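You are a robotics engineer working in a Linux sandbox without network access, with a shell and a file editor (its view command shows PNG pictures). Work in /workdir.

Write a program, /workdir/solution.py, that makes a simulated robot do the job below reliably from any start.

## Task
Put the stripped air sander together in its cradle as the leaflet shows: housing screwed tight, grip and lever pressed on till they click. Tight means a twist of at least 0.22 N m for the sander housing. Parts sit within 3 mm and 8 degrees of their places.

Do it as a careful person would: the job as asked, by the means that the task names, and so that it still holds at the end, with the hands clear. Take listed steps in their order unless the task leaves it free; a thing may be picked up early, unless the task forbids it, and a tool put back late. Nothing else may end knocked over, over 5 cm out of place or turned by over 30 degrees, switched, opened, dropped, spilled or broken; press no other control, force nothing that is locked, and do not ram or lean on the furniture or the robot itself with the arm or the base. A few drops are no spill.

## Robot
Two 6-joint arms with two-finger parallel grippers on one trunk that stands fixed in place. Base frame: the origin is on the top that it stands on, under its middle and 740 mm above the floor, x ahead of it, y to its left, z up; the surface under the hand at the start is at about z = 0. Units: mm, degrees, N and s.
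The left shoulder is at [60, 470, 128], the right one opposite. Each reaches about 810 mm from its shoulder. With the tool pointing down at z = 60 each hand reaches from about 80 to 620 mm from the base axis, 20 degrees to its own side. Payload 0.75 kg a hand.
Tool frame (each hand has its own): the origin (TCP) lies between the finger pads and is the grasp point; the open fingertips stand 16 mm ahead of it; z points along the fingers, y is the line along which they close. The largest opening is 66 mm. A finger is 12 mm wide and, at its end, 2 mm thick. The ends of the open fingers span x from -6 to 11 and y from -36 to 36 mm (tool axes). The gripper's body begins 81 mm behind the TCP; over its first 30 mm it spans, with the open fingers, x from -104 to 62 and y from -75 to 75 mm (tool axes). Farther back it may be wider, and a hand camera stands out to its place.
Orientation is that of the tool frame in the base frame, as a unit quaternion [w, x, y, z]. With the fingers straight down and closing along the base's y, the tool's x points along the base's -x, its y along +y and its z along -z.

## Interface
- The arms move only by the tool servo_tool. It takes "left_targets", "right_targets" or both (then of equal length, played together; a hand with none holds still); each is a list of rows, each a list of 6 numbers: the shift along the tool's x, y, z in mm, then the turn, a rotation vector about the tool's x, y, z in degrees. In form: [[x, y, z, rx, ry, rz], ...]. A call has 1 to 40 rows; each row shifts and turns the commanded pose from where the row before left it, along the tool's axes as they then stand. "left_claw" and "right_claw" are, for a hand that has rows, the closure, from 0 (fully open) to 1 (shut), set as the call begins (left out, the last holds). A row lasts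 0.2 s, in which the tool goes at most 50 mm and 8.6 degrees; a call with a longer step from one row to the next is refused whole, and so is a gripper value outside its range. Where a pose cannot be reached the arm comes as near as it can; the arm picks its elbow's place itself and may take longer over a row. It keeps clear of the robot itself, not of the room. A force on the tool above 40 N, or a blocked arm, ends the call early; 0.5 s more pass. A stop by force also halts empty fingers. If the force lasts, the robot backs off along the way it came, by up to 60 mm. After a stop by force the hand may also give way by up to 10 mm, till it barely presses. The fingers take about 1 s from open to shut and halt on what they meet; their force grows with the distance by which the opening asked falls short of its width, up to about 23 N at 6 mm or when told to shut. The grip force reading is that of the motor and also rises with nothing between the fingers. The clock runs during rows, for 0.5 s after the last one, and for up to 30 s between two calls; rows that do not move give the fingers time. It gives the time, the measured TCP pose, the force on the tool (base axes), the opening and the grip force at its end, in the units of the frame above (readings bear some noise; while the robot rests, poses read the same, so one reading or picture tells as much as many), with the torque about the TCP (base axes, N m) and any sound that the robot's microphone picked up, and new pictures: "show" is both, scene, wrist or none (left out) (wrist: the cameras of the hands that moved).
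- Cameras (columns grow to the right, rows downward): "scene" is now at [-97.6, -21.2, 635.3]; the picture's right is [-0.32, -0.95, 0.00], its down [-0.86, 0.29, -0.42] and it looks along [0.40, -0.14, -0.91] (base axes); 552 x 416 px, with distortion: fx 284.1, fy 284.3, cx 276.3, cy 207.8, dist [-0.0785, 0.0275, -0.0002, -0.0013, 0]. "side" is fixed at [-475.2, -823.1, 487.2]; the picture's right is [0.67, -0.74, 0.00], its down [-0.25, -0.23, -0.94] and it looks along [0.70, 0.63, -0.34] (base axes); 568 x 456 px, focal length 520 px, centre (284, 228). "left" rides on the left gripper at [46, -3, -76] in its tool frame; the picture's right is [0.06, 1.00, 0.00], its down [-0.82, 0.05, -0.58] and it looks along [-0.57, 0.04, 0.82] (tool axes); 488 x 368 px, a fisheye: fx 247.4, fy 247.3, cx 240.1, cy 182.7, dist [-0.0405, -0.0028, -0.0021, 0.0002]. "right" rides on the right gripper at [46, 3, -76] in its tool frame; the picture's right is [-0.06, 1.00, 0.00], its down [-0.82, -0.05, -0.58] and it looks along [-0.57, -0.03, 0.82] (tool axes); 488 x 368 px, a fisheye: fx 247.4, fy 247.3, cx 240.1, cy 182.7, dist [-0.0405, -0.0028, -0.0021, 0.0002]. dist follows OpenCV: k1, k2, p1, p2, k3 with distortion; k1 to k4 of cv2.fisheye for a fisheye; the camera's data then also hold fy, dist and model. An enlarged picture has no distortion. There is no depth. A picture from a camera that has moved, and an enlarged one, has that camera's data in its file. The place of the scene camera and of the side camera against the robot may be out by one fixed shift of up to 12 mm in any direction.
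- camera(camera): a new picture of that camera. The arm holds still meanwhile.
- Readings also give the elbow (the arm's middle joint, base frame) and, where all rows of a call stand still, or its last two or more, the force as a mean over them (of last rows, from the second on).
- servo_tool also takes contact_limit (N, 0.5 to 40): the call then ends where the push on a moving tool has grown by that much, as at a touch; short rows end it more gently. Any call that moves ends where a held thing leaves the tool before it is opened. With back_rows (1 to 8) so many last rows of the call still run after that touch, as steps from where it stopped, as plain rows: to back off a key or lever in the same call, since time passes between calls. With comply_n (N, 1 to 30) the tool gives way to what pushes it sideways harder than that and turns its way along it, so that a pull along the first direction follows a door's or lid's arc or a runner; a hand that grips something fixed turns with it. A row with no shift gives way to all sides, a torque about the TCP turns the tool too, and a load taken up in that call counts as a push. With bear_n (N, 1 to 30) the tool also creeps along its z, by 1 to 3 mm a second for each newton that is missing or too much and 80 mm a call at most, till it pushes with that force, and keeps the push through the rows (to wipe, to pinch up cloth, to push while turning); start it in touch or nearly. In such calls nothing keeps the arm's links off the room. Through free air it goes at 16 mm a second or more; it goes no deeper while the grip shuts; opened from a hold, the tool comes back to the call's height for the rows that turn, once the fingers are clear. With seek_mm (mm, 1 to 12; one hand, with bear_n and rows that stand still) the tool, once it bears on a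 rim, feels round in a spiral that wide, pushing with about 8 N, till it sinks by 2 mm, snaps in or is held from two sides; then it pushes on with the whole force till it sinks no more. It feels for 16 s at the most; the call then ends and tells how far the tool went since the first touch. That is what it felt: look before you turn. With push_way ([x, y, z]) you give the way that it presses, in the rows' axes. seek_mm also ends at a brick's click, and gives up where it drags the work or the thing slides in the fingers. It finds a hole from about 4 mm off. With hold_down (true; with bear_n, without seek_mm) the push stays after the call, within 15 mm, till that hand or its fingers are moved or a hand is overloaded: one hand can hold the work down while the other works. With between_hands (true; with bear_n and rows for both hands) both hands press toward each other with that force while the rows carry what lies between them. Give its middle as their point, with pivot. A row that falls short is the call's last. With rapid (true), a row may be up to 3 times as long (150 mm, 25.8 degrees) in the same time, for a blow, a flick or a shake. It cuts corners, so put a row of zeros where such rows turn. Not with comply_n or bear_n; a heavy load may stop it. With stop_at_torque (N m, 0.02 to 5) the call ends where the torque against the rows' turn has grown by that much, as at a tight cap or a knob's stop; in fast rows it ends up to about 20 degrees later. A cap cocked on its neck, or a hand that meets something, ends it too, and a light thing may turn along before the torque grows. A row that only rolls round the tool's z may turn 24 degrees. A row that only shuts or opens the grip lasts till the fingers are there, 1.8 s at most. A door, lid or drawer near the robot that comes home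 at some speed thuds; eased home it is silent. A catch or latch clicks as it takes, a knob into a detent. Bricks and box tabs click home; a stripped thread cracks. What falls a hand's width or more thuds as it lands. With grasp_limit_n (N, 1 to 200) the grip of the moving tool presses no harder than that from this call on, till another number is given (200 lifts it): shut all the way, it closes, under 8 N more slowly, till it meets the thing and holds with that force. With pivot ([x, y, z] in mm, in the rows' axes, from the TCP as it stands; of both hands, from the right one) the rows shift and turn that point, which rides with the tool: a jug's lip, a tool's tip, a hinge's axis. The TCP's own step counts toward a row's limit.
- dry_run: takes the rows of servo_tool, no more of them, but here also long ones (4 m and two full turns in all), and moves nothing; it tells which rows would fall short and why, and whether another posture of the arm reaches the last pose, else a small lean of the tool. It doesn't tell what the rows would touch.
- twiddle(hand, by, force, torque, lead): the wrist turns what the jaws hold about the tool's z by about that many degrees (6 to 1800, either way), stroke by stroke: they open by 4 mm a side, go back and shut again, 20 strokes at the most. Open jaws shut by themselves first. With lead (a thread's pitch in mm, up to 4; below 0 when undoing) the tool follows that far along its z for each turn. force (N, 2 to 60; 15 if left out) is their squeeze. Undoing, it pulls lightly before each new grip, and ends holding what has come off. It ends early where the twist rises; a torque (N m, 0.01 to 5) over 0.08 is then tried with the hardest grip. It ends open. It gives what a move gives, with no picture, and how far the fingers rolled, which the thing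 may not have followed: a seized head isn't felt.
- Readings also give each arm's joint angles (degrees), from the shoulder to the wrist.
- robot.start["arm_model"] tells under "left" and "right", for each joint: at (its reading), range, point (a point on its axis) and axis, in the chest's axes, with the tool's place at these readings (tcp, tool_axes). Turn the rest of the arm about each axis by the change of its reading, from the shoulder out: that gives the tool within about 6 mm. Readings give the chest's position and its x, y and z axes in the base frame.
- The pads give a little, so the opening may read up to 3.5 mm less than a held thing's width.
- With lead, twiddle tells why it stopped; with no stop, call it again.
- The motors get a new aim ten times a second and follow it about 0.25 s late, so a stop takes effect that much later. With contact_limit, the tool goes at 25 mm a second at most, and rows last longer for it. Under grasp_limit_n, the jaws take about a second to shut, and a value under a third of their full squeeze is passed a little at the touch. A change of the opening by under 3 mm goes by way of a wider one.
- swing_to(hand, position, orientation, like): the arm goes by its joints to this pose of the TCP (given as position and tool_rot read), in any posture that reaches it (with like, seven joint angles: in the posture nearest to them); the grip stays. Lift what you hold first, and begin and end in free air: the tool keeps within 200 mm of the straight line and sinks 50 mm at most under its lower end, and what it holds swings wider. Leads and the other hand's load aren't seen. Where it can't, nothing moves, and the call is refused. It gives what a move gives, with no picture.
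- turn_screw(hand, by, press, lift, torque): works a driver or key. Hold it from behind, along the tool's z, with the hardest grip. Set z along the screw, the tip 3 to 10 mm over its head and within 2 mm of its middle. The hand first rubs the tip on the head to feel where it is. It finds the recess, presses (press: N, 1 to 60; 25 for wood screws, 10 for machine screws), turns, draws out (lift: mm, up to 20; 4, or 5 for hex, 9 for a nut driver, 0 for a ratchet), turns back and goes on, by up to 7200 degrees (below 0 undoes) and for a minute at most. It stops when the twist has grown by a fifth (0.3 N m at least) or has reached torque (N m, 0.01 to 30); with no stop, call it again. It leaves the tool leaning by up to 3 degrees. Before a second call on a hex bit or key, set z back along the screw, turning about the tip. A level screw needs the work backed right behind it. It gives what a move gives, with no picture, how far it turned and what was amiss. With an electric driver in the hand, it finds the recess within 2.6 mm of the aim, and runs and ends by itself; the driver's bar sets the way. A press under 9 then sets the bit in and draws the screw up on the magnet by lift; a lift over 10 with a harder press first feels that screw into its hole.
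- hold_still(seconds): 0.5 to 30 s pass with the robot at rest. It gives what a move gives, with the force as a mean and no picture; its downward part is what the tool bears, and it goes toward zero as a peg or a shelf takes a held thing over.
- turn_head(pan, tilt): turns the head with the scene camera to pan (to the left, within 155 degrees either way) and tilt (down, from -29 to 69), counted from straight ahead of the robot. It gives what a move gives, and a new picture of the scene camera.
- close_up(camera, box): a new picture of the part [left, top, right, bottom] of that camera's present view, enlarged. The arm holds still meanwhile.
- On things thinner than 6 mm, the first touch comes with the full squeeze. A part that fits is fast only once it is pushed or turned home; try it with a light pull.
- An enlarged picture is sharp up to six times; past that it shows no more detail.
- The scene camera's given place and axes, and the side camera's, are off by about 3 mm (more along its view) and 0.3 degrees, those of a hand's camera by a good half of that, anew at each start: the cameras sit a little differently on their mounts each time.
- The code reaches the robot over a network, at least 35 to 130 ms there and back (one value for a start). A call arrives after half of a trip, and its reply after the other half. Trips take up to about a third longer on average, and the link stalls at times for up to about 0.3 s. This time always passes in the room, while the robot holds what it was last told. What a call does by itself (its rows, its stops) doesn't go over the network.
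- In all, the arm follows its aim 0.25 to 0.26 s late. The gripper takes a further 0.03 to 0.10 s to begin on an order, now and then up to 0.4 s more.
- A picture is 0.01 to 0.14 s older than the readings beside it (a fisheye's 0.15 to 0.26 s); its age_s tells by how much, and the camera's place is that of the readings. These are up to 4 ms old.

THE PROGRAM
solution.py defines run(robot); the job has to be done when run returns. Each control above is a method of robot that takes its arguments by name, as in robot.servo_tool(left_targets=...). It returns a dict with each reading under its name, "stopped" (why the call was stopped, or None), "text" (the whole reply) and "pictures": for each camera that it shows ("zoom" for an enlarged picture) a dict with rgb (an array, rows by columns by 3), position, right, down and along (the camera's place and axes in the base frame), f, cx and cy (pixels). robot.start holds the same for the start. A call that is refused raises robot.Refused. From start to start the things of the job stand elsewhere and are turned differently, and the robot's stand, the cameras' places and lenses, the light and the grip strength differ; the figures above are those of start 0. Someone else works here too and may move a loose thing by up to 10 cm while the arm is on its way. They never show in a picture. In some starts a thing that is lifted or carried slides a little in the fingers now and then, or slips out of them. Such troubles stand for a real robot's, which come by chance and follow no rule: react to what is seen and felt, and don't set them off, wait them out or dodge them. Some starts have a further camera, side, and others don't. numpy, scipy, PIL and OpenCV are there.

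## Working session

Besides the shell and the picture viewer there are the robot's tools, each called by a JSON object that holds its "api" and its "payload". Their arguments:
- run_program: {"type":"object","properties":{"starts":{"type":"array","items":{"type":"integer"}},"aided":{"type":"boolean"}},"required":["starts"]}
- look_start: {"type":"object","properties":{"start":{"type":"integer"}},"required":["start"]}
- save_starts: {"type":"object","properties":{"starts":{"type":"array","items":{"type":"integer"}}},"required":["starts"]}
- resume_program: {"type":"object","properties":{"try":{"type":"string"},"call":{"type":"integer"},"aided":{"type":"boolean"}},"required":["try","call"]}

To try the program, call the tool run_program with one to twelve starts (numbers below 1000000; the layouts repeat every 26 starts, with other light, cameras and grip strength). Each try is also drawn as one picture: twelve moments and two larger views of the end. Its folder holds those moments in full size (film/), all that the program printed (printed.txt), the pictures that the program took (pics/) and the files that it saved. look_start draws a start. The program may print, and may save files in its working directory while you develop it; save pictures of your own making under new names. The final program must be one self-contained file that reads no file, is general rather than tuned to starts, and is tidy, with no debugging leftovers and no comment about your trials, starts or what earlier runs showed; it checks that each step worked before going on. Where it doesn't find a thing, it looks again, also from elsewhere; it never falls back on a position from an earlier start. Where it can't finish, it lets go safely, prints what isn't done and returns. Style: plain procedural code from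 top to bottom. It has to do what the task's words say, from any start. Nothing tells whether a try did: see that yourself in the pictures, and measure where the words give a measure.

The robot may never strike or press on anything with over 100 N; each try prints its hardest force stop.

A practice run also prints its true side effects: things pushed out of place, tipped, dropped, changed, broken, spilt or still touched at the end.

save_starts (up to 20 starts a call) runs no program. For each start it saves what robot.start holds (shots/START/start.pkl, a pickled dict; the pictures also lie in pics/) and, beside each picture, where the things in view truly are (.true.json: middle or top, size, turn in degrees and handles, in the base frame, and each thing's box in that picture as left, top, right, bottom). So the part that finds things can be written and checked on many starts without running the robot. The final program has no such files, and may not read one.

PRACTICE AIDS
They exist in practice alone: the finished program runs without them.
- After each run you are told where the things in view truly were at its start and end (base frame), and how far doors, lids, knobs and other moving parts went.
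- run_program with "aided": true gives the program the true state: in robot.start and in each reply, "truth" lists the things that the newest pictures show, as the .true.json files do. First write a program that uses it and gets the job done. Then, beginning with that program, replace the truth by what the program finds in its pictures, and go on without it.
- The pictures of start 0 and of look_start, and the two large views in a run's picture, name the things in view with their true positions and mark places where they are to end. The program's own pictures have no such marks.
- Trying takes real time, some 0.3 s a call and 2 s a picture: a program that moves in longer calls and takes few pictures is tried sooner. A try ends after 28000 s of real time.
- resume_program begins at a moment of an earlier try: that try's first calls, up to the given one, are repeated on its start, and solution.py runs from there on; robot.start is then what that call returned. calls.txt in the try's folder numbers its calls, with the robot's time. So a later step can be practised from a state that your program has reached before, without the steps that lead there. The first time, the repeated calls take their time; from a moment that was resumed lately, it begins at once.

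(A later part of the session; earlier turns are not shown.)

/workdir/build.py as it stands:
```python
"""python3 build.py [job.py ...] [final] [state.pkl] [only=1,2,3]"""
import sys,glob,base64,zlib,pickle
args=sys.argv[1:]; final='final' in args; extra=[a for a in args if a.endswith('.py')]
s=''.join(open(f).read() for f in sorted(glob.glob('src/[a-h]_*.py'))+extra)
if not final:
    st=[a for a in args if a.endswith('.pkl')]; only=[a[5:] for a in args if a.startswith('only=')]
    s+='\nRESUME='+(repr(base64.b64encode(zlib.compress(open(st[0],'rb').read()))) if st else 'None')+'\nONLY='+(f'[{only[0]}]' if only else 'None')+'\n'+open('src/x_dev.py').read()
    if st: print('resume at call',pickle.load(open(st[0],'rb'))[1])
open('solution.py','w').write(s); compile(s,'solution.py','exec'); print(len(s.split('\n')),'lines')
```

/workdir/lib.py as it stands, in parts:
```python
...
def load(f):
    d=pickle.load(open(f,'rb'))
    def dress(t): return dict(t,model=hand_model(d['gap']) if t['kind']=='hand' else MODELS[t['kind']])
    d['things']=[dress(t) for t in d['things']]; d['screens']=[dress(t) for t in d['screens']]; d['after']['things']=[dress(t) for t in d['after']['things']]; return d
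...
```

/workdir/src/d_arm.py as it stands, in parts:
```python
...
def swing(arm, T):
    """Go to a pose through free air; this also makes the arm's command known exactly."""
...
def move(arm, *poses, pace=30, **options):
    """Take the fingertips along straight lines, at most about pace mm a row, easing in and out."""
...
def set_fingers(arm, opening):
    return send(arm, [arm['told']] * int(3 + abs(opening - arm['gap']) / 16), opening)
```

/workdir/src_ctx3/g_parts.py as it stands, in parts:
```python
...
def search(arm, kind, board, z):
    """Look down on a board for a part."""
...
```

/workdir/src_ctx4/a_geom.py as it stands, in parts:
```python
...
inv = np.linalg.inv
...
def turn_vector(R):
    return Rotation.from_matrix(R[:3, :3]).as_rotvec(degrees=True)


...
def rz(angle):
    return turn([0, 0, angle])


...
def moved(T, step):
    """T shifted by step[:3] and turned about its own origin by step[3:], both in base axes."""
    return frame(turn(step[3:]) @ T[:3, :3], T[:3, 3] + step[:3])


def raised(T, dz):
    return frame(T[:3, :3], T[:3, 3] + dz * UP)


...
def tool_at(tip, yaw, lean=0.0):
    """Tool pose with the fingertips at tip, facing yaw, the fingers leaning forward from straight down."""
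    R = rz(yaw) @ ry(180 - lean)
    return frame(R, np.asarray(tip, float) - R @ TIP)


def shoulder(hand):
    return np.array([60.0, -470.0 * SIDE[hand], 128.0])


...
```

```bash
cd /workdir && cat src/c_vision.py src/x_dev.py p.sh; python3 build.py only=13,14,15,16
```

```text
# ---------------------------------------------------------------- measuring in pictures
# A shot is a set of views (a picture and close-ups of it) that share one camera pose T.

def camera_pose(view):
    u, _, v = np.linalg.svd(np.stack([view['right'], view['down'], view['along']], 1))
    return frame(u @ v, view['position'])


def project(view, T, points):
    x, y, z = np.moveaxis((points - T[:3, 3]) @ T[:3, :3], -1, 0)
    z = np.maximum(z, 1e-3)
    u, v = x / z, y / z
    r2 = u * u + v * v + 1e-12
    if view.get('model') == 'fisheye':
        angle = np.arctan(np.sqrt(r2))
        scale = angle * np.polyval([*view['dist'][::-1], 1], angle ** 2) / np.sqrt(r2)
        u, v = u * scale, v * scale
    elif view.get('model'):
        k1, k2, p1, p2, k3 = view['dist']
        scale = np.polyval([k3, k2, k1, 1], np.minimum(r2, 2.0))
        u, v = u * scale + 2 * p1 * u * v + p2 * (r2 + 2 * u * u), v * scale + p1 * (r2 + 2 * v * v) + 2 * p2 * u * v
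    return np.stack([view['cx'] + view['f'] * u, view['cy'] + view.get('fy', view['f']) * v], -1) - 0.5


def in_picture(view, pixels, margin=3):
    height, width = view['rgb'].shape[:2]
    inside = ((pixels > margin) & (pixels < [width - 1 - margin, height - 1 - margin])).all(-1)
    if view.get('model') == 'fisheye':
        inside &= norm(pixels - [view['cx'], view['cy']], axis=-1) < 0.93 * view['f'] - margin
    return inside


def sample(view, pixels, blur):
    blur = round(2 * blur) / 2
    if ('blurred', blur) not in view:
        red, green, blue = cv2.split(cv2.GaussianBlur(view['rgb'].astype(np.float32), (0, 0), blur))
        view['blurred', blur] = cv2.merge([red, green, blue, 300 * np.maximum((red - green) / (red + green + 20) - 0.12, 0)])
    return cv2.remap(view['blurred', blur], pixels.astype(np.float32), None, cv2.INTER_CUBIC,
                     borderMode=cv2.BORDER_REPLICATE)


def contour(shape, eye, colour):
    rays = shape - eye
    ahead = rays.mean(0) / norm(rays.mean(0))
    right = np.cross(ahead, [0.31, 0.95, 0.01])
    seen = np.stack([rays @ right, rays @ np.cross(right, ahead)], 1) / (rays @ ahead)[:, None]
    loop = shape[ConvexHull(seen).vertices]
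    return polyline(loop, colour, max(0.6, np.ptp(shape, axis=0).max() / 35))


def hidden(points, eye, thing, margin):
    """Which points the thing's solids, grown by margin, hide from the eye."""
    back = inv(thing['T'])
    points, eye = apply(back, points), apply(back, eye)
    result = np.zeros(len(points), bool)
    for planes in thing['model']['solids']:
        out_at_eye = planes[:, :3] @ eye + planes[:, 3] - margin
        rate = (points - eye) @ planes[:, :3].T
        cross = -out_at_eye / np.where(abs(rate) < 1e-9, 1e-9, rate)
        result |= np.where(rate < 0, cross, 0).max(1) < np.where(rate >= 0, cross, 1).min(1).clip(max=1)
    return result


def visible_edges(thing, eye, others):
    """Points, tangents, colours and edge numbers of what the eye can see of a thing, in the base frame."""
    local_eye = apply(inv(thing['T']), eye)
    edges = thing['model']['edges'] + [contour(s, local_eye, c) for s, c in thing['model']['contours']]
    points = apply(thing['T'], np.vstack([e[0] for e in edges]))
    tangents = np.vstack([e[1] for e in edges]) @ thing['T'][:3, :3].T
    numbers = np.repeat(np.arange(len(edges)), [len(e[0]) for e in edges])
    colours = np.array([e[2] or (0, 0, 0, 0) for e in edges], float)[numbers]
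    seen = ~hidden(points, eye, thing, -0.6)
    for other in others:
        if other is not thing:
            seen &= ~hidden(points, eye, other, 1.0 if other['kind'] == 'hand' else -0.3)
    return points[seen], tangents[seen], colours[seen], numbers[seen]


def find_edges(view, T, points, tangents, colours, reach):
    """Look across each model edge, about reach mm each way, for the edge in the picture.

    Gives the distance to it (mm), how that changes as the point moves, the picture's scale there
    (pixels per mm), whether the point is in the picture, and whether an edge was found.
    """
    at = project(view, T, points)
    slope = np.stack([(project(view, T, points + 0.01 * d) - at) / 0.01 for d in np.eye(3)], 2)
    along = np.einsum('nij,nj->ni', slope, tangents)
    along /= norm(along, axis=1)[:, None] + 1e-9
    across = np.stack([-along[:, 1], along[:, 0]], 1)
    rate = np.einsum('ni,nij->nj', across, slope)
    scale = norm(rate, axis=1) + 1e-9
    inside = in_picture(view, at)
    if not inside.any():
        return np.zeros(len(at)), rate, scale, inside, inside
    span = float(np.clip(reach * np.median(scale[inside]), 2.0, 40))
    offsets = np.arange(-np.ceil(span) - 1.5, np.ceil(span) + 1.6, 0.5)
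    line = at[:, None] + offsets[None, :, None] * across[:, None]
    profile = sum(sample(view, line + k * along[:, None], max(1.0, span / 10)) for k in (-1.5, 0, 1.5)) / 3
    change, offsets = profile[:, :-2] - profile[:, 2:], offsets[1:-1]
    strength = np.where(colours.any(1)[:, None], np.einsum('nsc,nc->ns', change, colours), 0.8 * norm(change, axis=2))
    a, b, c = strength[:, :-2], strength[:, 1:-1], strength[:, 2:]
    peaks = (b >= a) & (b > c) & (b > 2.5 / max(1.0, span / 10))
    merit = peaks * np.sqrt(np.maximum(b, 0)) * np.exp(-0.5 * (offsets[1:-1] / (0.8 * span)) ** 2)
    best = (np.arange(len(at)), merit.argmax(1))
    offset = offsets[1:-1][best[1]] + 0.25 * (a[best] - c[best]) / np.minimum(a[best] - 2 * b[best] + c[best], -1e-6)
    return offset / scale, rate / scale[:, None], scale, inside, inside & peaks[best]


def fit(shot, things, reaches, screens=()):
    """Move the camera and the things, each within its slack, till the models lie on the picture.

    Screens only hide things.  Sets each thing's 'match', the share of its visible edges that were
    found in place, and 'matches', the same edge by edge.
    """
    movers = [shot, *things]
    priors = [m['T'] for m in movers]
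    slack = np.concatenate([m['slack'] for m in movers])
    for reach in reaches:
        eye = shot['T'][:3, 3]
        rows, misses, noises = [], [], []
        for k, thing in enumerate(things, 1):
            points, tangents, colours, numbers = visible_edges(thing, eye, [*things, *screens])
            thing['match'], thing['seen'], thing['matches'] = 0.0, 0, np.zeros(20)
            if len(points) < 3:
                continue
            found = [find_edges(view, shot['T'], points, tangents, colours, reach) for view in shot['views']]
            sharpest = np.argmax([f[2] * f[3] for f in found], 0), np.arange(len(points))
            miss, rate, scale, inside, good = (np.stack(column)[sharpest] for column in zip(*found))
            noise = 0.06 + 0.35 / scale
            J = np.zeros((len(points), len(slack)))
            J[:, :6] = -np.c_[rate, np.radians(np.cross(points - eye, rate))]
            J[:, 6 * k:6 * k + 6] = np.c_[rate, np.radians(np.cross(points - thing['T'][:3, 3], rate))]
            rows.append(J[good])
            misses.append(miss[good])
            noises.append(noise[good])
            thing['seen'] = int(inside.sum())
            there = good & (abs(miss) < 2.2 * noise)
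            thing['match'] = float(there.sum() / max(thing['seen'], 20))
            thing['matches'] = np.bincount(numbers, there, 20) / np.bincount(numbers, inside, 20).clip(5)
        if not rows:
            return
        J, miss, noise = np.vstack(rows) * slack, np.concatenate(misses), np.concatenate(noises)
        so_far = np.concatenate([between(p, m['T']) for p, m in zip(priors, movers)]) / np.maximum(slack, 1e-3)
        step = np.zeros(len(slack))
        for width in np.geomspace(1.0, 0.25, 8):
            spread = np.maximum(width * reach, 1.5 * noise)
            weight = (1 + ((miss - J @ step) / spread) ** 2) ** -2 / (2 * spread) ** 2
            step = np.linalg.solve((J.T * weight) @ J + np.eye(len(slack)), (J.T * weight) @ miss - so_far * (slack > 0))
        for mover, part in zip(movers, (step * slack).reshape(-1, 6)):
            mover['T'] = moved(mover['T'], part)


def edge_field(patch, colour):
    """How a patch's edges run, as complex numbers; without a colour, at twice the angle, so either contrast counts."""
    down, right = np.gradient(patch @ np.float32(colour) if colour else patch, axis=(0, 1))
    slope = -right - 1j * down
    if colour:
        return slope / (abs(slope) + 3)
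    strength = np.sqrt((abs(slope) ** 2).sum(2)) + 1e-6
    return (slope ** 2).sum(2) / (strength * (strength + 4))


def scan(view, T, kinds, middle, half, step, yaws=(0,), z=0.0):
    """Match level models against a picture over a square of the table; gives (score, pose), best first."""
    groups = {}
    for kind in kinds:
        for points, tangents, colour in MODELS[kind]['edges']:
            for (x, y, height), (dx, dy, dz) in zip(points, tangents):
                if abs(dz) < 1e-3:
                    groups.setdefault((round(height, 1), colour), []).append((x + 1j * y, dy - 1j * dx))
    groups = {key: np.array(group).T for key, group in groups.items()}
    size, count = int(max(abs(g[0]).max() for g in groups.values()) / step) + 2, int(half / step)
    axis = np.arange(-count - size, count + size + 1) * step
    x, y = np.meshgrid(middle[0] + axis, middle[1] + axis)
    scores = np.zeros((len(yaws), 2 * count + 1, 2 * count + 1), np.float32)
    for (height, colour), (points, normals) in groups.items():
        pixels = project(view, T, np.dstack([x, y, np.full(x.shape, z + height)]))
        inside = in_picture(view, pixels)
        pitch = np.median(norm(np.diff(pixels, axis=1), axis=2)[inside[:, 1:]]) if inside[:, 1:].any() else 1
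        field = inside * edge_field(cv2.GaussianBlur(sample(view, pixels, np.clip(0.4 * pitch, 0.5, 8)), (0, 0), 0.8), colour)
        field = np.dstack([field.real, field.imag]).astype(np.float32)
        for score, spin in zip(scores, np.exp(1j * np.radians(yaws))):
            at, ways = np.round(points * spin / step) + size * (1 + 1j), (normals * spin) ** (1 if colour else 2)
            kernel = np.zeros((2 * size + 1, 2 * size + 1, 2), np.float32)
            np.add.at(kernel, (at.imag.astype(int), at.real.astype(int)), np.c_[ways.real, ways.imag])
            score += cv2.matchTemplate(field, kernel, cv2.TM_CCORR)
    best, which = scores.max(0) / sum(g.shape[1] for g in groups.values()), scores.argmax(0)
    results = []
    for _ in range(5):
        row, column = np.unravel_index(best.argmax(), best.shape)
        if best[row, column] > 0:
            results.append((float(best[row, column]), flat(x[0, column + size], y[row + size, 0], z, yaws[which[row, column]])))
        cv2.circle(best, (int(column), int(row)), max(2, size // 2), 0, -1)
    return results


import pickle, time, base64, zlib
from PIL import Image
np.set_printoptions(precision=2,suppress=True,linewidth=200)
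DEV=dict(n=0,calls=0,log=[],t=0,tag='')
_fit=fit
def slim(shot): return dict(shot,views=[{k:v for k,v in w.items() if isinstance(k,str)} for w in shot['views']])
def bare(t): return {k:v for k,v in t.items() if k!='model'}
def fit(shot,things,reaches,screens=()):
    before=dict(shot=slim(shot),things=[bare(t) for t in things],reaches=reaches,screens=[bare(t) for t in screens],tag=DEV['tag'],gap=DEV.get('gap'),call=DEV['calls'])
    _fit(shot,things,reaches,screens)
    DEV['n']+=1; name=f"f{DEV['n']:03d}_{things[-1]['kind'].replace(' ','')}"
    before['after']=dict(T=shot['T'],things=[bare(t) for t in things]); pickle.dump(before,open(name+'.pkl','wb'))
    print(f"   [{name} c{DEV['calls']}]",between(before['shot']['T'],shot['T']) if shot['slack'].any() else '',*[f"{t['kind']} m{t['match']:.2f}/{t['seen']} {between(b['T'],t['T']) if t['slack'].any() else ''}" for t,b in zip(things,before['things'])])
_hand_model=hand_model
def hand_model(gap): DEV['gap']=gap; return _hand_model(gap)
_settle=settle
def settle(arm,goal,point=FINGERTIPS,*a,**k):
    c=DEV['calls']; DEV['watch']=(arm,goal,point,[]); ok=_settle(arm,goal,point,*a,**k); W=DEV.pop('watch')[3]
    print(f"   settle c{DEV['calls']} {ok}",*[w[:3].round(1) for w in W],W[-1][3:].round(1)); DEV['goal']=goal; return ok
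_note=note
def note(arm,reply):
    r=_note(arm,reply)
    if 'watch' in DEV: a,g,p,W=DEV['watch']; W.append(between(g,tool_pose(a)@p))
    return r
_lower=lower
def lower(arm,z,point=FINGERTIPS,*a,**k):
    g=DEV.get('goal',tool_pose(arm)@point); g=raised(g,z-g[2,3]); DEV['watch']=(arm,g,point,[]); ok=_lower(arm,z,point,*a,**k); W=DEV.pop('watch')[3]
    print(f"   lower to {z:.1f} c{DEV['calls']} {ok}",*[w[:3].round(1) for w in W],W[-1][3:].round(1) if W else '','F',DEV['last'].get(arm['hand']+'_force')); return ok
class Spy:
    def __init__(s,r): s.r=r; s.start=r.start; s.Refused=r.Refused
    def __getattr__(s,name):
        def call(**kw):
            DEV['calls']+=1; r=getattr(s.r,name)(**kw); DEV['t']=r.get('time_s',DEV['t'])
            if 'time_s' in r and 'left_force' in r: DEV['last']=r
            if 'truth' in r: DEV['truth']=r['truth']
            extra=[l for l in r['text'].split('\n') if not l.startswith(('time_s','left_','right_','chest','head pan','taken','left joints allow','right joints allow'))]
            if extra and name not in('camera','close_up'): print(f"   <{name} c{DEV['calls']}>",*extra,sep=' | ')
            return r
        return call
def snap(name,camera,point,radius):
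    r=DEV['robot']; v=r.camera(camera=camera)['pictures'][camera]
    Image.fromarray(enlarge(r,camera,v,camera_pose(v),np.array(point,float),radius)['rgb']).save(name+'.png')
def keep(bench,k):
    def strip(a): return {x:(dict(y,rgb=y['rgb']*0) if x=='lens' else y) for x,y in a.items() if x!='robot'}
    pickle.dump((k,DEV['calls'],{x:(strip(y) if x in SIDE else y) for x,y in bench.items() if x!='robot'}),open(f'state_{k}.pkl','wb')); print(f"== step {k} at call {DEV['calls']} t {DEV['t']}")
def logged(name,show):
    f=globals()[name]
    def g(*a,**k):
        r=f(*a,**k); print(f"   {name} c{DEV['calls']}",show(r,*a)); return r
    globals()[name]=g
logged('take_hold',lambda r,arm,*a:arm['gap'])
logged('check_held',lambda r,arm,*a:(arm['held'][:3,3],arm['held'][2,:3],arm['gap']))
logged('inspect',lambda r,arm,kind,built,guide,seat,grasp:(kind,None if r is None else between(placed(arm,built,guide)@seat,r),None if r is None else between(placed(arm,built,'foot'),r)[[2,5]]))
logged('roll',lambda r,arm,*a:(round(arm['q'][5],1),r['right_moment'][2]))
logged('wiggle',lambda r,arm,*a:a)
logged('press_home',lambda r,arm:(r,round(height(arm,arm['held']),1),DEV['last']['right_force']))
_try=try_step
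NAMES=[s[0] for s in STEPS]; DEV['sum']=[]
def try_step(bench,name,step,*details):
    k=NAMES.index(name)
    if RESUME is not None and 'resumed' not in DEV:
        DEV['resumed'],DEV['calls'],old=pickle.loads(zlib.decompress(base64.b64decode(RESUME))); DEV['last']=bench['robot'].start
        for x,y in old.items():
            if x in SIDE: bench[x].update(y)
            else: bench[x]=y
    if k<DEV.get('resumed',0) or (k and ONLY is not None and k not in ONLY): return True
    keep(bench,k)
    def spy(*a):
        try: return step(*a)
        except Exception as e: DEV['sum'].append(f"{name} c{DEV['calls']}: {e}"); raise
    return _try(bench,name,spy,*details)
_run=run
def run(robot):
    t0=time.time(); DEV['robot']=Spy(robot)
    try: _run(DEV['robot'])
    except Exception as e:
        import traceback; tb=traceback.extract_tb(e.__traceback__); DEV['sum'].append(f"FAILED {e!r} {[(f.name,f.lineno) for f in tb[2:]]}")
    print(' '*1500); print('real',round(time.time()-t0),'|',' | '.join(DEV['sum'])[:900])
#!/bin/bash
# p.sh run start [from-step] : compact print
grep -v '^$\|^~~' runs/$1_start$2/printed.txt | sed -n "/== step ${3:-0} /,\$p" | cut -c1-${4:-230}
1356 lines
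```

{"api": "run_program", "payload": {"starts": [0,2,4]}}

```text
start 0: the program ran to its end; ended at 422 s after 260 calls; force stops 0; side effects: none; picture: runs/030_start0/film.png
truly, at the start (base frame, mm): ball bearing middle [185.0, 88.0, 22.0], turned -105.0 degrees; ball bearing middle [205.0, 165.0, 22.0], turned -105.0 degrees; bronze end plate middle [226.0, 242.0, 23.0], turned -75.0 degrees; motor cylinder middle [283.0, 145.0, 29.0], turned -80.0 degrees; slotted rotor middle [262.0, 67.0, 29.0], turned -95.0 degrees; bronze end plate middle [303.0, 222.0, 23.0], turned -145.0 degrees; rotor vane middle [94.0, -171.0, 21.0], turned -122.0 degrees; sander housing middle [336.0, -309.0, 32.0], turned -68.0 degrees; palm grip middle [340.0, -458.0, 24.0], turned -84.0 degrees; paddle lever middle [272.0, -464.0, 36.0], turned -84.0 degrees; lever rest middle [310.0, -461.0, 28.0], turned -84.0 degrees; leaflet middle [550.0, -410.0, 133.0], turned -100.0 degrees; sander foot middle [220.0, -87.0, 47.0], turned -90.0 degrees; vane holder middle [60.0, -225.0, 9.0], turned -122.0 degrees
truly, at the end (base frame, mm): ball bearing middle [185.0, 88.0, 22.0], turned -105.0 degrees; ball bearing middle [205.0, 165.0, 22.0], turned -105.0 degrees; bronze end plate middle [226.0, 242.0, 23.0], turned -75.0 degrees; motor cylinder middle [283.0, 145.0, 29.0], turned -80.0 degrees; slotted rotor middle [262.0, 67.0, 29.0], turned -95.0 degrees; bronze end plate middle [303.0, 222.0, 23.0], turned -145.0 degrees; rotor vane middle [94.0, -171.0, 21.0], turned -122.0 degrees; rotor vane middle [77.0, -198.0, 21.0], turned -122.0 degrees; rotor vane middle [60.0, -225.0, 21.0], turned -122.0 degrees; sander housing middle [219.0, -129.0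, 72.0], turned -91.0 degrees; palm grip middle [219.0, -101.0, 108.0], turned -53.0 degrees; paddle lever middle [219.0, -121.0, 100.0], turned -91.0 degrees; lever rest middle [309.0, -461.0, 28.0], turned -85.0 degrees; leaflet middle [550.0, -410.0, 133.0], turned -100.0 degrees; motor parts board middle [244.0, 155.0, 9.0], turned -105.0 degrees
0.    0.    0.43]
   settle c235 True [-0.5 -1.4  3.2] [0.6 1.1 1.6] [ 0.4 -0.3  0.2] [-0.1 -0.   0.3]
   lower to 24.4 c243 True [-0.2 -0.5 37.5] [ 0.  -0.7 29.4] [-0.5 -0.9 21.7] [ 0.5 -0.9 14.1] [ 0.1 -1.1  5.6] [ 0.4 -1.2  1.8] [-0.4 -1.   0.6] [-0.2 -1.2 -0.8] [-0.3 -0.   0.3] F [0.9, 0.3, 2.2]
   take_hold c245 23.3
   [f047_housing c250] [-0.65  0.31  0.24  0.08  0.04  0.04] cradle m1.00/82  foot m0.97/33 [0.16 0.12 0.   0.   0.   0.  ] housing m0.27/101 [ 0.17  0.29  0.08  0.   -0.   -0.02]
   [f048_lever c250]  lever m0.74/192 [-1.05 -0.06  1.03 -1.47  0.51 -0.92]
   check_held c250 (array([-33.1 ,  -0.72,  25.16]), array([-0.02,  0.  , -1.  ]), 23.3)
   settle c251 True [-0.3 -0.3  3. ] [ 0.1 -0.   0.1]
   <servo_tool c256> | heard: snap
   lower to 78.8 c256 True [ 0.  -0.1  9.4] [ 0.1 -0.1  5. ] [ 0.2 -0.2  2.6] [0.2 0.  1.6] [0.  0.1 0.3] [ 0.2 -0.   0.1] F [-0.7, 0.3, 7.4]
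   press_home c256 (True, np.float64(79.1), [-0.7, 0.3, 7.4])
The sander is assembled.
                                                                                                                                                                                                                                                                                                                                                                                                                                                                                                                                                                                                                                                                                                                                                                                                                                                                                                                                                                                                                                                                                                                                                                                                                                                                                                                                                                                                                                                                                                                                                            
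real 571 |

start 2: the program ran to its end; ended at 377 s after 237 calls; force stops 0; side effects: none; picture: runs/030_start2/film.png
truly, at the start (base frame, mm): ball bearing middle [243.0, 101.0, 22.0], turned -101.0 degrees; ball bearing middle [258.0, 180.0, 22.0], turned -101.0 degrees; bronze end plate middle [273.0, 258.0, 23.0], turned -71.0 degrees; motor cylinder middle [337.0, 165.0, 29.0], turned -76.0 degrees; slotted rotor middle [322.0, 86.0, 29.0], turned -91.0 degrees; bronze end plate middle [352.0, 243.0, 23.0], turned -141.0 degrees; rotor vane middle [210.0, -234.0, 21.0], turned -99.0 degrees; rotor vane middle [205.0, -266.0, 21.0], turned -99.0 degrees; rotor vane middle [201.0, -298.0, 21.0], turned -99.0 degrees; rotor vane middle [196.0, -329.0, 21.0], turned -99.0 degrees; rotor vane middle [191.0, -361.0, 21.0], turned -99.0 degrees; sander housing middle [397.0, -249.0, 32.0], turned -112.0 degrees; palm grip middle [404.0, -448.0, 24.0], turned -78.0 degrees; paddle lever middle [338.0, -461.0, 36.0], turned -78.0 degrees; lever rest middle [375.0, -454.0, 28.0], turned -78.0 degrees; leaflet middle [583.0, -495.0, 133.0], turned -83.0 degrees
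truly, at the end (base frame, mm): ball bearing middle [243.0, 101.0, 22.0], turned -101.0 degrees; ball bearing middle [258.0, 180.0, 22.0], turned -101.0 degrees; bronze end plate middle [273.0, 258.0, 23.0], turned -71.0 degrees; motor cylinder middle [337.0, 165.0, 29.0], turned -76.0 degrees; slotted rotor middle [322.0, 86.0, 29.0], turned -91.0 degrees; bronze end plate middle [352.0, 243.0, 23.0], turned -141.0 degrees; rotor vane middle [210.0, -234.0, 21.0], turned -99.0 degrees; rotor vane middle [205.0, -266.0, 21.0], turned -99.0 degrees; rotor vane middle [201.0, -298.0, 21.0], turned -99.0 degrees; rotor vane middle [196.0, -329.0, 21.0], turned -99.0 degrees; rotor vane middle [191.0, -361.0, 21.0], turned -99.0 degrees; sander housing middle [271.0, -129.0, 72.0], turned -86.0 degrees; palm grip middle [269.0, -101.0, 108.0], turned -56.0 degrees; paddle lever middle [270.0, -121.0, 100.0], turned -86.0 degrees; lever rest middle [374.0, -455.0, 28.0], turned -79.0 degrees; leaflet middle [583.0, -495.0, 133.0], turned -83.0 degrees
212]  lever m0.95/197 [-0.76 -0.25  0.18  0.    0.    0.32]
   settle c213 True [0.1 0.3 2.6] [ 0.2 -0.1  0. ]
   lower to 25.0 c220 True [-0.3  0.1 41. ] [ 0.3  0.  32.5] [ 0.6 -0.  24.4] [ 0.9 -0.1 15.8] [ 0.1 -0.1  8.3] [ 0.1 -0.3  1.2] [ 0.2 -0.1 -0.3] [ 0.1 -0.1 -0.1] F [0.1, 0.0, 2.3]
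   take_hold c222 23.2
   [f038_housing c227] [-0.05  0.3   0.32  0.05 -0.03  0.08] cradle m1.00/85  foot m1.00/36 [-0.05  0.18  0.    0.    0.    0.  ] housing m0.28/102 [ 0.12  0.14  0.04 -0.    0.   -0.07]
   [f039_lever c227]  lever m0.82/195 [-1.04 -0.29  1.26 -0.96  0.01 -1.17]
   check_held c227 (array([-31.96,  -0.67,  25.87]), array([-0.02, -0.  , -1.  ]), 23.2)
   settle c228 True [0.4 0.2 3. ] [-0.  -0.1  0.1]
   <servo_tool c233> | heard: snap
   lower to 79.3 c233 True [ 0.1 -0.8  9.1] [ 0.2 -0.6  5.9] [ 0.1 -0.4  1.8] [ 0.3 -0.3  1.1] [ 0.1 -0.2  0.2] [ 0.1  0.  -0. ] F [-1.7, 0.2, 4.0]
   press_home c233 (True, np.float64(79.6), [-1.7, 0.2, 4.0])
The sander is assembled.
                                                                                                                                                                                                                                                                                                                                                                                                                                                                                                                                                                                                                                                                                                                                                                                                                                                                                                                                                                                                                                                                                                                                                                                                                                                                                                                                                                                                                                                                                                                                                            
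real 540 |

start 4: the program ran to its end; ended at 625 s after 409 calls; force stops 0; side effects: none; picture: runs/030_start4/film.png
truly, at the start (base frame, mm): ball bearing middle [284.0, 137.0, 22.0], turned -80.0 degrees; ball bearing middle [270.0, 216.0, 22.0], turned -80.0 degrees; bronze end plate middle [256.0, 295.0, 23.0], turned -50.0 degrees; motor cylinder middle [349.0, 230.0, 29.0], turned -55.0 degrees; slotted rotor middle [363.0, 151.0, 29.0], turned -70.0 degrees; bronze end plate middle [335.0, 309.0, 23.0], turned -120.0 degrees; rotor vane middle [178.0, -194.0, 21.0], turned -96.0 degrees; rotor vane middle [175.0, -226.0, 21.0], turned -96.0 degrees; rotor vane middle [171.0, -258.0, 21.0], turned -96.0 degrees; rotor vane middle [168.0, -290.0, 21.0], turned -96.0 degrees; rotor vane middle [165.0, -321.0, 21.0], turned -96.0 degrees; sander housing middle [313.0, -280.0, 32.0], turned -84.0 degrees; palm grip middle [280.0, -482.0, 24.0], turned -125.0 degrees; paddle lever middle [224.0, -443.0, 36.0], turned -125.0 degrees; vane holder middle [171.0, -258.0, 9.0], turned -96.0 degrees; leaflet middle [513.0, -427.0, 133.0], turned -98.0 degrees
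truly, at the end (base frame, mm): ball bearing middle [284.0, 137.0, 22.0], turned -80.0 degrees; ball bearing middle [270.0, 216.0, 22.0], turned -80.0 degrees; bronze end plate middle [256.0, 295.0, 23.0], turned -50.0 degrees; motor cylinder middle [349.0, 230.0, 29.0], turned -55.0 degrees; slotted rotor middle [363.0, 151.0, 29.0], turned -70.0 degrees; bronze end plate middle [335.0, 309.0, 23.0], turned -120.0 degrees; rotor vane middle [178.0, -194.0, 21.0], turned -96.0 degrees; rotor vane middle [175.0, -226.0, 21.0], turned -96.0 degrees; rotor vane middle [171.0, -258.0, 21.0], turned -96.0 degrees; rotor vane middle [168.0, -290.0, 21.0], turned -96.0 degrees; rotor vane middle [165.0, -321.0, 21.0], turned -96.0 degrees; sander housing middle [269.0, -79.0, 72.0], turned -90.0 degrees; palm grip middle [269.0, -51.0, 108.0], turned 10.0 degrees; paddle lever middle [224.0, -442.0, 36.0], turned -125.0 degrees; lever rest middle [254.0, -465.0, 28.0], turned -125.0 degrees; leaflet middle [513.0, -427.0, 133.0], turned -98.0 degrees
4] [-2.2  1.2 18.4] [-2.2  1.2 18.4] [-2.2  1.2 18.4] [-2.2  1.2 18.4] [-2.2  1.2 18.4] [-2.2  1.2 18.4] [-2.2  1.2 18.4] [-2.2  1.2 18.4] [-2.2  1.2 18.4] [-2.2  1.2 18.4] [-0.1  0.3  0.3] F [0.7, -0.1, -0.4]
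lever: cannot get the fingers round the lever
   [f048_lever c396]  lever m0.70/197 [ 0.36  0.21 -0.09  0.    0.    1.2 ]
   [f049_lever c399]  lever m0.83/197 [-0.14 -1.63  0.64  0.    0.   -1.23]
   settle c401 True [ 1.3 -1.3  3.3] [-0.2  0.6  1.2] [-0.1 -0.2  0.4]
   lower to 25.5 c405 False [-1.5 -0.  37.9] [-0.1  0.  30.1] [-0.2 -0.1 22. ] [-0.4 -0.1 21.9] [-0.1 -0.1  0.4] F [0.8, 0.3, 2.0]
lever: cannot get the fingers round the lever
Not done: lever
                                                                                                                                                                                                                                                                                                                                                                                                                                                                                                                                                                                                                                                                                                                                                                                                                                                                                                                                                                                                                                                                                                                                                                                                                                                                                                                                                                                                                                                                                                                                                            
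real 727 | lever c239: cannot get the fingers round the lever | lever c254: cannot get the fingers round the lever | lever c270: cannot get the fingers round the lever | lever c285: cannot get the fingers round the lever | lever c389: cannot get the fingers round the lever | lever c405: cannot get the fingers round the lever
```

```bash
cd /workdir && ./p.sh 030 4 15 330 | head -70; ls runs/030_start4/ | head -100 | tr '\n' ' '; ls runs/030_start4/film
```

```text
== step 15 at call 198 t 327.6
   [f034_grip c202]  grip m0.95/230 [ 0.67  0.08 -0.18  0.    0.    0.  ]
   [f035_grip c205]  grip m0.97/230 [ 0.35  0.59 -0.12  0.    0.    0.  ]
   settle c206 True [ 0.4 -0.6  3.5] [ 0.1 -0.1  0.1]
   lower to 21.7 c210 True [-0.  -0.7 17.9] [ 0.5 -0.6  8.5] [-0.2 -0.3  1.1] [ 0.1 -0.3  0.3] [ 0.2 -0.1  0. ] F [0.5, 0.7, 2.4]
   take_hold c212 56.3
   [f036_housing c217] [ 0.05  0.13  0.28 -0.08 -0.04 -0.01] cradle m0.99/84  foot m0.98/55 [-0. -0.  0.  0.  0.  0.] housing m0.90/204 [-0.13  0.13 -0.15  0.    0.    0.1 ]
   [f037_grip c217]  grip m0.84/208 [ 0.89 -0.35  0.2   0.09  0.24 -0.  ]
   check_held c217 (array([ 5.15, -0.11, 23.14]), array([-0.  , -0.01, -1.  ]), 56.3)
   settle c219 True [1.6 0.  3.9] [-0.5 -0.4  0.3] [ 0.1 -0.3  0.3]
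   lower to 99.5 c222 True [-0.3 -0.4  5.1] [-0.   0.3  2.7] [-0.1 -0.4  0.1] [ 0.1 -0.3  0.2] F [-0.9, 1.6, 2.8]
   <servo_tool c223> | heard: snap
   press_home c223 (True, np.float64(98.4), [0.7, 1.6, 3.1])
== step 16 at call 226 t 370.3
   [f038_lever c229]  lever m0.87/197 [ 0.87  0.23 -0.11  0.    0.    0.95]
   [f039_lever c232]  lever m0.88/197 [-0.7  -1.67  0.46  0.    0.   -0.83]
   settle c234 True [ 0.5 -1.   2.6] [ 0.2 -0.2  1.7] [-0.2 -0.2  0.3]
   lower to 25.4 c239 False [ 0.5 -0.2 38.8] [ 0.2 -0.1 31.6] [ 0.7 -0.4 22.5] [ 0.5 -0.5 19.6] [ 0.2 -0.5 19.4] [-0.3 -0.1  0.5] F [1.6, 0.1, 2.0]
lever: cannot get the fingers round the lever
   [f040_lever c245]  lever m0.88/197 [ 0.36  1.49 -0.09  0.    0.    0.43]
   [f041_lever c248]  lever m0.86/197 [-0.21 -1.47  0.64  0.    0.   -0.27]
   settle c250 True [ 0.7 -1.  16.1] [-0.2 -0.4  1.3] [-0.1 -0.2  0.2]
   lower to 25.6 c254 False [-0.  -0.5 38.5] [ 0.1 -0.4 30.4] [ 0.6 -0.2 21.8] [ 0.3 -0.5 19.4] [-0.1 -0.1  0.3] F [0.5, 0.7, 2.0]
lever: cannot get the fingers round the lever
   [f042_lever c260]  lever m0.89/197 [ 0.87  0.04 -0.06  0.    0.    0.74]
   [f043_lever c263]  lever m0.77/197 [-0.63 -1.36  0.53  0.    0.   -0.72]
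   settle c266 True [ 0.9 -0.9 21.4] [ 1.7 -0.4  1.1] [-1.1 -0.3  0.8] [-0.2  0.   0.4]
   lower to 25.5 c270 False [-0.9 -0.8 37.7] [-1.7 -0.9 29.5] [-0.6 -0.8 23.7] [-0.6 -0.7 23.5] [-0.2 -0.1  0.4] F [0.8, -1.6, 2.0]
lever: cannot get the fingers round the lever
   [f044_lever c276]  lever m0.84/197 [ 0.52  0.04 -0.08  0.    0.    0.38]
   [f045_lever c279]  lever m0.77/197 [-0.24 -1.45  0.42  0.    0.   -0.31]
   settle c281 True [ 2.1 -1.5 30.8] [-0.1  0.1  0.8] [-0.2 -0.3  0.2]
   lower to 25.3 c285 False [-0.5 -0.3 38. ] [-0.6 -0.1 29. ] [ 0.  -0.2 22.1] [-0.2 -0.2 21.9] [-0.2 -0.2  0.2] F [0.6, -0.2, 2.3]
lever: cannot get the fingers round the lever
   [f046_lever c291]  lever m0.81/197 [ 0.83  0.24 -0.06  0.    0.    0.4 ]
   [f047_lever c294]  lever m0.80/197 [-0.37 -1.66  0.53  0.    0.   -0.37]
   settle c296 True [ 1.6 -1.9 38.2] [0.4 0.4 1. ] [-0.1 -0.2  0.1]
   <servo_tool c300> | right hand out of reach, approached as far as the arm can: row 3 (row 3: the arm would meet the robot's body; short by 3.0 mm and 0.0 degrees)
   <servo_tool c301> | right hand out of reach, approached as far as the arm can: row 1 (row 1: the arm would meet the robot's body; short by 3.0 mm and 0.0 degrees)
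   <servo_tool c302> | right hand out of reach, approached as far as the arm can: row 3 (row 3: the arm would meet the robot's body; short by 3.0 mm and 0.0 degrees)
   <servo_tool c305> | right hand out of reach, approached as far as the arm can: row 2 (row 2: the arm would meet the robot's body; short by 3.0 mm and 0.0 degrees)
   <servo_tool c306> | right hand out of reach, approached as far as the arm can: row 3 (row 3: the arm would meet the robot's body; short by 3.0 mm and 0.0 degrees)
   <servo_tool c308> | right hand out of reach, approached as far as the arm can: row 1 (row 1: the arm would meet the robot's body; short by 3.0 mm and 0.0 degrees)
   <servo_tool c311> | right hand out of reach, approached as far as the arm can: row 3 (row 3: the arm would meet the robot's body; short by 3.0 mm and 0.0 degrees)
   <servo_tool c312> | right hand out of reach, approached as far as the arm can: row 3 (row 3: the arm would meet the robot's body; short by 3.0 mm and 0.0 degrees)
   <servo_tool c316> | right hand out of reach, approached as far as the arm can: row 1 (row 1: the arm would meet the robot's body; short by 3.0 mm and 0.0 degrees)
   <servo_tool c321> | right hand out of reach, approached as far as the arm can: row 1 (row 1: the arm would meet the robot's body; short by 3.0 mm and 0.0 degrees)
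   <servo_tool c322> | right hand out of reach, approached as far as the arm can: row 1 (row 1: the arm would meet the robot's body; short by 3.0 mm and 0.0 degrees)
   <servo_tool c327> | right hand out of reach, approached as far as the arm can: row 2 (row 2: the arm would meet the robot's body; short by 3.0 mm and 0.0 degrees)
   <servo_tool c328> | right hand out of reach, approached as far as the arm can: row 1 (row 1: the arm would meet the robot's body; short by 4.0 mm and 0.0 degrees)
   <servo_tool c332> | right hand out of reach, approached as far as the arm can: row 1 (row 1: the arm would meet the robot's body; short by 3.0 mm and 0.0 degrees)
   <servo_tool c335> | right hand out of reach, approached as far as the arm can: row 3 (row 3: the arm would meet the robot's body; short by 3.0 mm and 0.0 degrees)
   <servo_tool c337> | right hand out of reach, approached as far as the arm can: row 2 (row 2: the arm would meet the robot's body; short by 3.0 mm and 0.0 degrees)
   <servo_tool c340> | right hand out of reach, approached as far as the arm can: row 2 (row 2: the arm would meet the robot's body; short by 3.0 mm and 0.0 degrees)
   <servo_tool c343> | right hand out of reach, approached as far as the arm can: row 1 (row 1: the arm would meet the robot's body; short by 3.0 mm and 0.0 degrees)
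   <servo_tool c344> | right hand out of reach, approached as far as the arm can: row 2 (row 2: the arm would meet the robot's body; short by 3.0 mm and 0.0 degrees)
   <servo_tool c345> | right hand out of reach, approached as far as the arm can: row 3 (row 3: the arm would meet the robot's body; short by 3.0 mm and 0.0 degrees)
   <servo_tool c349> | right hand out of reach, approached as far as the arm can: row 1 (row 1: the arm would meet the robot's body; short by 3.0 mm and 0.0 degrees)
   <servo_tool c352> | right hand out of reach, approached as far as the arm can: row 2 (row 2: the arm would meet the robot's body; short by 3.0 mm and 0.0 degrees)
   <servo_tool c353> | right hand out of reach, approached as far as the arm can: row 2 (row 2: the arm would meet the robot's body; short by 3.0 mm and 0.0 degrees)
   <servo_tool c356> | right hand out of reach, approached as far as the arm can: row 1 (row 1: the arm would meet the robot's body; short by 3.0 mm and 0.0 degrees)
   <servo_tool c362> | right hand out of reach, approached as far as the arm can: row 1 (row 1: the arm would meet the robot's body; short by 3.0 mm and 0.0 degrees)
   <servo_tool c364> | right hand out of reach, approached as far as the arm can: row 1 (row 1: the arm would meet the robot's body; short by 3.0 mm and 0.0 degrees)
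   <servo_tool c365> | right hand out of reach, approached as far as the arm can: row 1 (row 1: the arm would meet the robot's body; short by 3.0 mm and 0.0 degrees)
   <servo_tool c368> | right hand out of reach, approached as far as the arm can: row 2 (row 2: the arm would meet the robot's body; short by 3.0 mm and 0.0 degrees)
   <servo_tool c373> | right hand out of reach, approached as far as the arm can: row 2 (row 2: the arm would meet the robot's body; short by 3.0 mm and 0.0 degrees)
   <servo_tool c378> | right hand out of reach, approached as far as the arm can: row 2 (row 2: the arm would meet the robot's body; short by 3.0 mm and 0.0 degrees)
   <servo_tool c380> | right hand out of reach, approached as far as the arm can: row 2 (row 2: the arm would meet the robot's body; short by 3.0 mm and 0.0 degrees)
   <servo_tool c382> | right hand out of reach, approached as far as the arm can: row 3 (row 3: the arm would meet the robot's body; short by 3.0 mm and 0.0 degrees)
   <servo_tool c383> | right hand out of reach, approached as far as the arm can: row 2 (row 2: the arm would meet the robot's body; short by 3.0 mm and 0.0 degrees)
calls.txt f001_cradle.pkl f002_tray.pkl f003_holder.pkl f004_rest.pkl f005_hand.pkl f006_rest.pkl f007_holder.pkl f008_foot.pkl f009_foot.pkl f010_foot.pkl f011_hand.pkl f012_tray.pkl f013_foot.pkl f014_foot.pkl f015_tray.pkl f016_housing.pkl f017_housing.pkl f018_foot.pkl f019_housing.pkl f020_foot.pkl f021_housing.pkl f022_foot.pkl f023_housing.pkl f024_foot.pkl f025_housing.pkl f026_foot.pkl f027_housing.pkl f028_foot.pkl f029_housing.pkl f030_foot.pkl f031_housing.pkl f032_foot.pkl f033_housing.pkl f034_grip.pkl f035_grip.pkl f036_housing.pkl f037_grip.pkl f038_lever.pkl f039_lever.pkl f040_lever.pkl f041_lever.pkl f042_lever.pkl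 f043_lever.pkl f044_lever.pkl f045_lever.pkl f046_lever.pkl f047_lever.pkl f048_lever.pkl f049_lever.pkl film film.png pics printed.txt solution.py state_0.pkl state_13.pkl state_14.pkl state_15.pkl state_16.pkl 00_0s.png
01_29s.png
02_52s.png
03_89s.png
04_113s.png
05_152s.png
06_196s.png
07_251s.png
08_310s.png
09_427s.png
10_527s.png
11_625s.png
```

View /workdir/runs/030_start4/film.png

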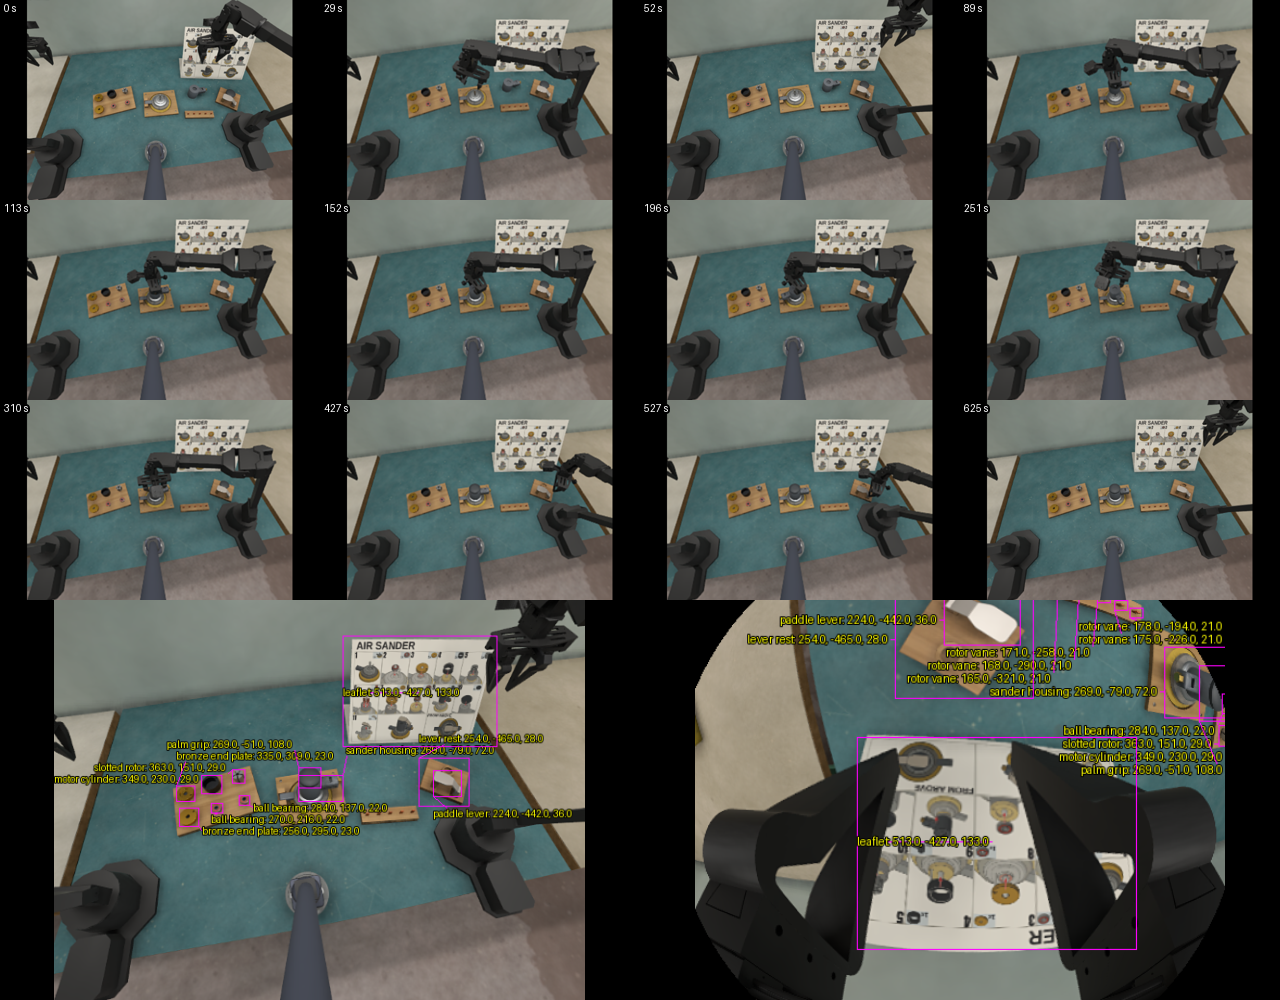

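```bash
cd /workdir && cat src/t_dry.py; ls shots; python3 - <<'E'
import json,glob,numpy as np
for s in range(13):
    seen={}
    for f in glob.glob(f'shots/{s}/**/*.true.json',recursive=True):
        d=json.load(open(f))
        for t in (d if isinstance(d,list) else d.get('things',[])):
            seen[t['name']]=t
    if s==0: print(seen.get('paddle lever'))
    out=[]
    for n in ('paddle lever','palm grip','sander housing','vane holder','leaflet'):
        t=seen.get(n)
        if t:
            m=np.array(t.get('middle',t.get('top'))[:2]); y=t.get('turn',t.get('turn_deg',0))
            if n=='paddle lever': m=m+36*np.array([np.cos(np.radians(y)),np.sin(np.radians(y))])
            d=m-[60,-470]; out.append(f"{n.split()[-1]} r{np.hypot(*d):.0f} b{np.degrees(np.arctan2(d[1],d[0])):.0f} yaw{y:.0f}")
    print(s,' | '.join(out))
E
```

```text
import re
def probe(bench):
    arm=bench['right']; robot=bench['robot']; move(arm,tool_at([150,-280,150],70)); set_fingers(arm,12); az=73
    for roll in(0,20,-20,90,-90,160,-160):
      move(arm,tool_at([130,-280,150],az+roll))
      for lean in((-45,-30,-15,0) if abs(roll)<30 else (0,20,-20) if abs(roll)==90 else (0,15,30,45)):
        out=[]
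        for r in(100,108,116,124,132):
            T=tool_at(shoulder('right')*[1,1,0]+rz(az)@[r,0,26],az+roll,lean); U=moved(T,np.r_[rz(az)@[40,0,50],0,0,0]); V=raised(T,20)
            rep=robot.r.dry_run(right_targets=[np.r_[X[:3,3],turn_vector(X)].tolist() for X in(inv(arm['told'])@U,inv(U)@V,inv(V)@T)]); t=rep['text']
            m=re.search(r'short: row ([\d, ]+).*?: (.*?); short by ([\d.]+) mm and ([\d.]+)',t)
            out.append('ok' if 'every' in t else f'{m[1]}{m[2][-4:]} {m[3]}/{m[4]}' if m else t)
        print(roll,lean,out)
    print('-'*1500)
STEPS=[('x',probe)]
0
1
10
11
12
2
3
4
5
6
7
8
9
{'name': 'paddle lever', 'centre': [272.0, -464.0, 36.0], 'size': [88.0, 38.0, 48.0], 'yaw': -84.0, 'tilt': 0, 'foot_top_z': [13.0, 60.0]}Traceback (most recent call last):
  File "<stdin>", line 13, in <module>
TypeError: 'NoneType' object is not subscriptable
```

```bash
cd /workdir && python3 - <<'E'
import json,glob,numpy as np
for s in range(13):
    seen={}
    for f in glob.glob(f'shots/{s}/**/*.true.json',recursive=True):
        d=json.load(open(f))
        for t in (d if isinstance(d,list) else d.get('things',[])):
            seen[t['name']]=t
    out=[]
    for n in ('paddle lever','palm grip','sander housing','vane holder','leaflet'):
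        t=seen.get(n)
        if t:
            m=np.array(t['centre'][:2]); y=t['yaw']
            if n=='paddle lever': m=m+36*np.array([np.cos(np.radians(y)),np.sin(np.radians(y))])
            d=m-[60,-470]; out.append(f"{n.split()[-1]} r{np.hypot(*d):.0f} b{np.degrees(np.arctan2(d[1],d[0])):.0f} yaw{y:.0f}")
    print(s,' | '.join(out))
E
grep -v '^$' runs/030_start4/calls.txt | sed -n 234,240p | cut -c1-260
```

```text
0 lever r218 b-8 yaw-84 | grip r280 b2 yaw-84 | housing r320 b30 yaw-68 | holder r245 b90 yaw-122 | leaflet r494 b7 yaw-100
1 lever r184 b-16 yaw-88 | grip r244 b-3 yaw-88 | housing r333 b26 yaw-59 | holder r178 b79 yaw-86 | leaflet r539 b9 yaw-104
2 lever r287 b-5 yaw-78 | grip r345 b4 yaw-78 | housing r403 b33 yaw-112 | leaflet r524 b-3 yaw-83
3 lever r194 b-8 yaw-69 | grip r245 b7 yaw-69 | housing r324 b34 yaw-94
4 lever r143 b-1 yaw-125 | grip r220 b-3 yaw-125 | housing r316 b37 yaw-84 | holder r239 b62 yaw-96 | leaflet r455 b5 yaw-98
5 lever r167 b-9 yaw-94 | grip r236 b1 yaw-94 | housing r405 b42 yaw-75 | holder r269 b45 yaw-110 | leaflet r469 b-3 yaw-89
6 lever r190 b-7 yaw-106 | grip r264 b-1 yaw-106 | housing r332 b37 yaw-90
7 lever r217 b-7 yaw-65 | grip r264 b7 yaw-65 | housing r343 b34 yaw-73
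8 lever r234 b-18 yaw-78 | grip r282 b-5 yaw-78 | housing r379 b38 yaw-92 | holder r237 b82 yaw-101 | leaflet r487 b4 yaw-88
9 lever r171 b3 yaw-86 | grip r241 b12 yaw-86 | housing r331 b46 yaw-80
10 lever r264 b-2 yaw-80 | grip r327 b6 yaw-80 | housing r373 b32 yaw-81
11 lever r273 b-10 yaw-88 | grip r336 b-2 yaw-88 | housing r367 b35 yaw-101 | holder r184 b66 yaw-127
12 lever r187 b2 yaw-90 | grip r258 b9 yaw-90 | housing r366 b44 yaw-62
234 382.2 s servo_tool
235 383.6 s servo_tool
236 384.9 s servo_tool
237 386.3 s servo_tool
238 387.7 s servo_tool
239 389.1 s servo_tool
240 390.5 s servo_tool
```

```bash
cd /workdir && cat > src/t_dry2.py <<'E'
import re
def probe(bench,name):
    arm=bench['right']; robot=bench['robot']; swing(arm,tool_at([300,-470,150],0)); set_fingers(arm,36); az=-5
    for roll in(0,30,55,75,90,115,140,170):
      move(arm,tool_at([280,-480,150],az+roll))
      for lean in (0,-10,-20,-30,15):
        out=[]
        for r in(110,120,130,140,150,160,175):
            T=tool_at(shoulder('right')*[1,1,0]+rz(az)@[r,0,20],az+roll,lean); U=moved(T,np.r_[rz(az)@[40,0,50],0,0,0]); V=raised(T,20)
            rep=robot.r.dry_run(right_targets=[np.r_[X[:3,3],turn_vector(X)].tolist() for X in(inv(arm['told'])@U,inv(U)@V,inv(V)@T)]); t=rep['text']
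            m=re.search(r'short: row ([\d, ]+).*?: (.*?); short by ([\d.]+) mm and ([\d.]+)',t)
            out.append('ok' if 'every' in t else f'{m[1]}{m[2][-4:]} {m[3]}/{m[4]}' if m else t)
            if r in (110,175) and roll==55 and lean==0: print({k:v for k,v in rep.items()})
        print(roll,lean,out)
    print('-'*1500)
STEPS=[('x',probe)]
E
python3 build.py src/t_dry2.py
```

```text
1372 lines
```

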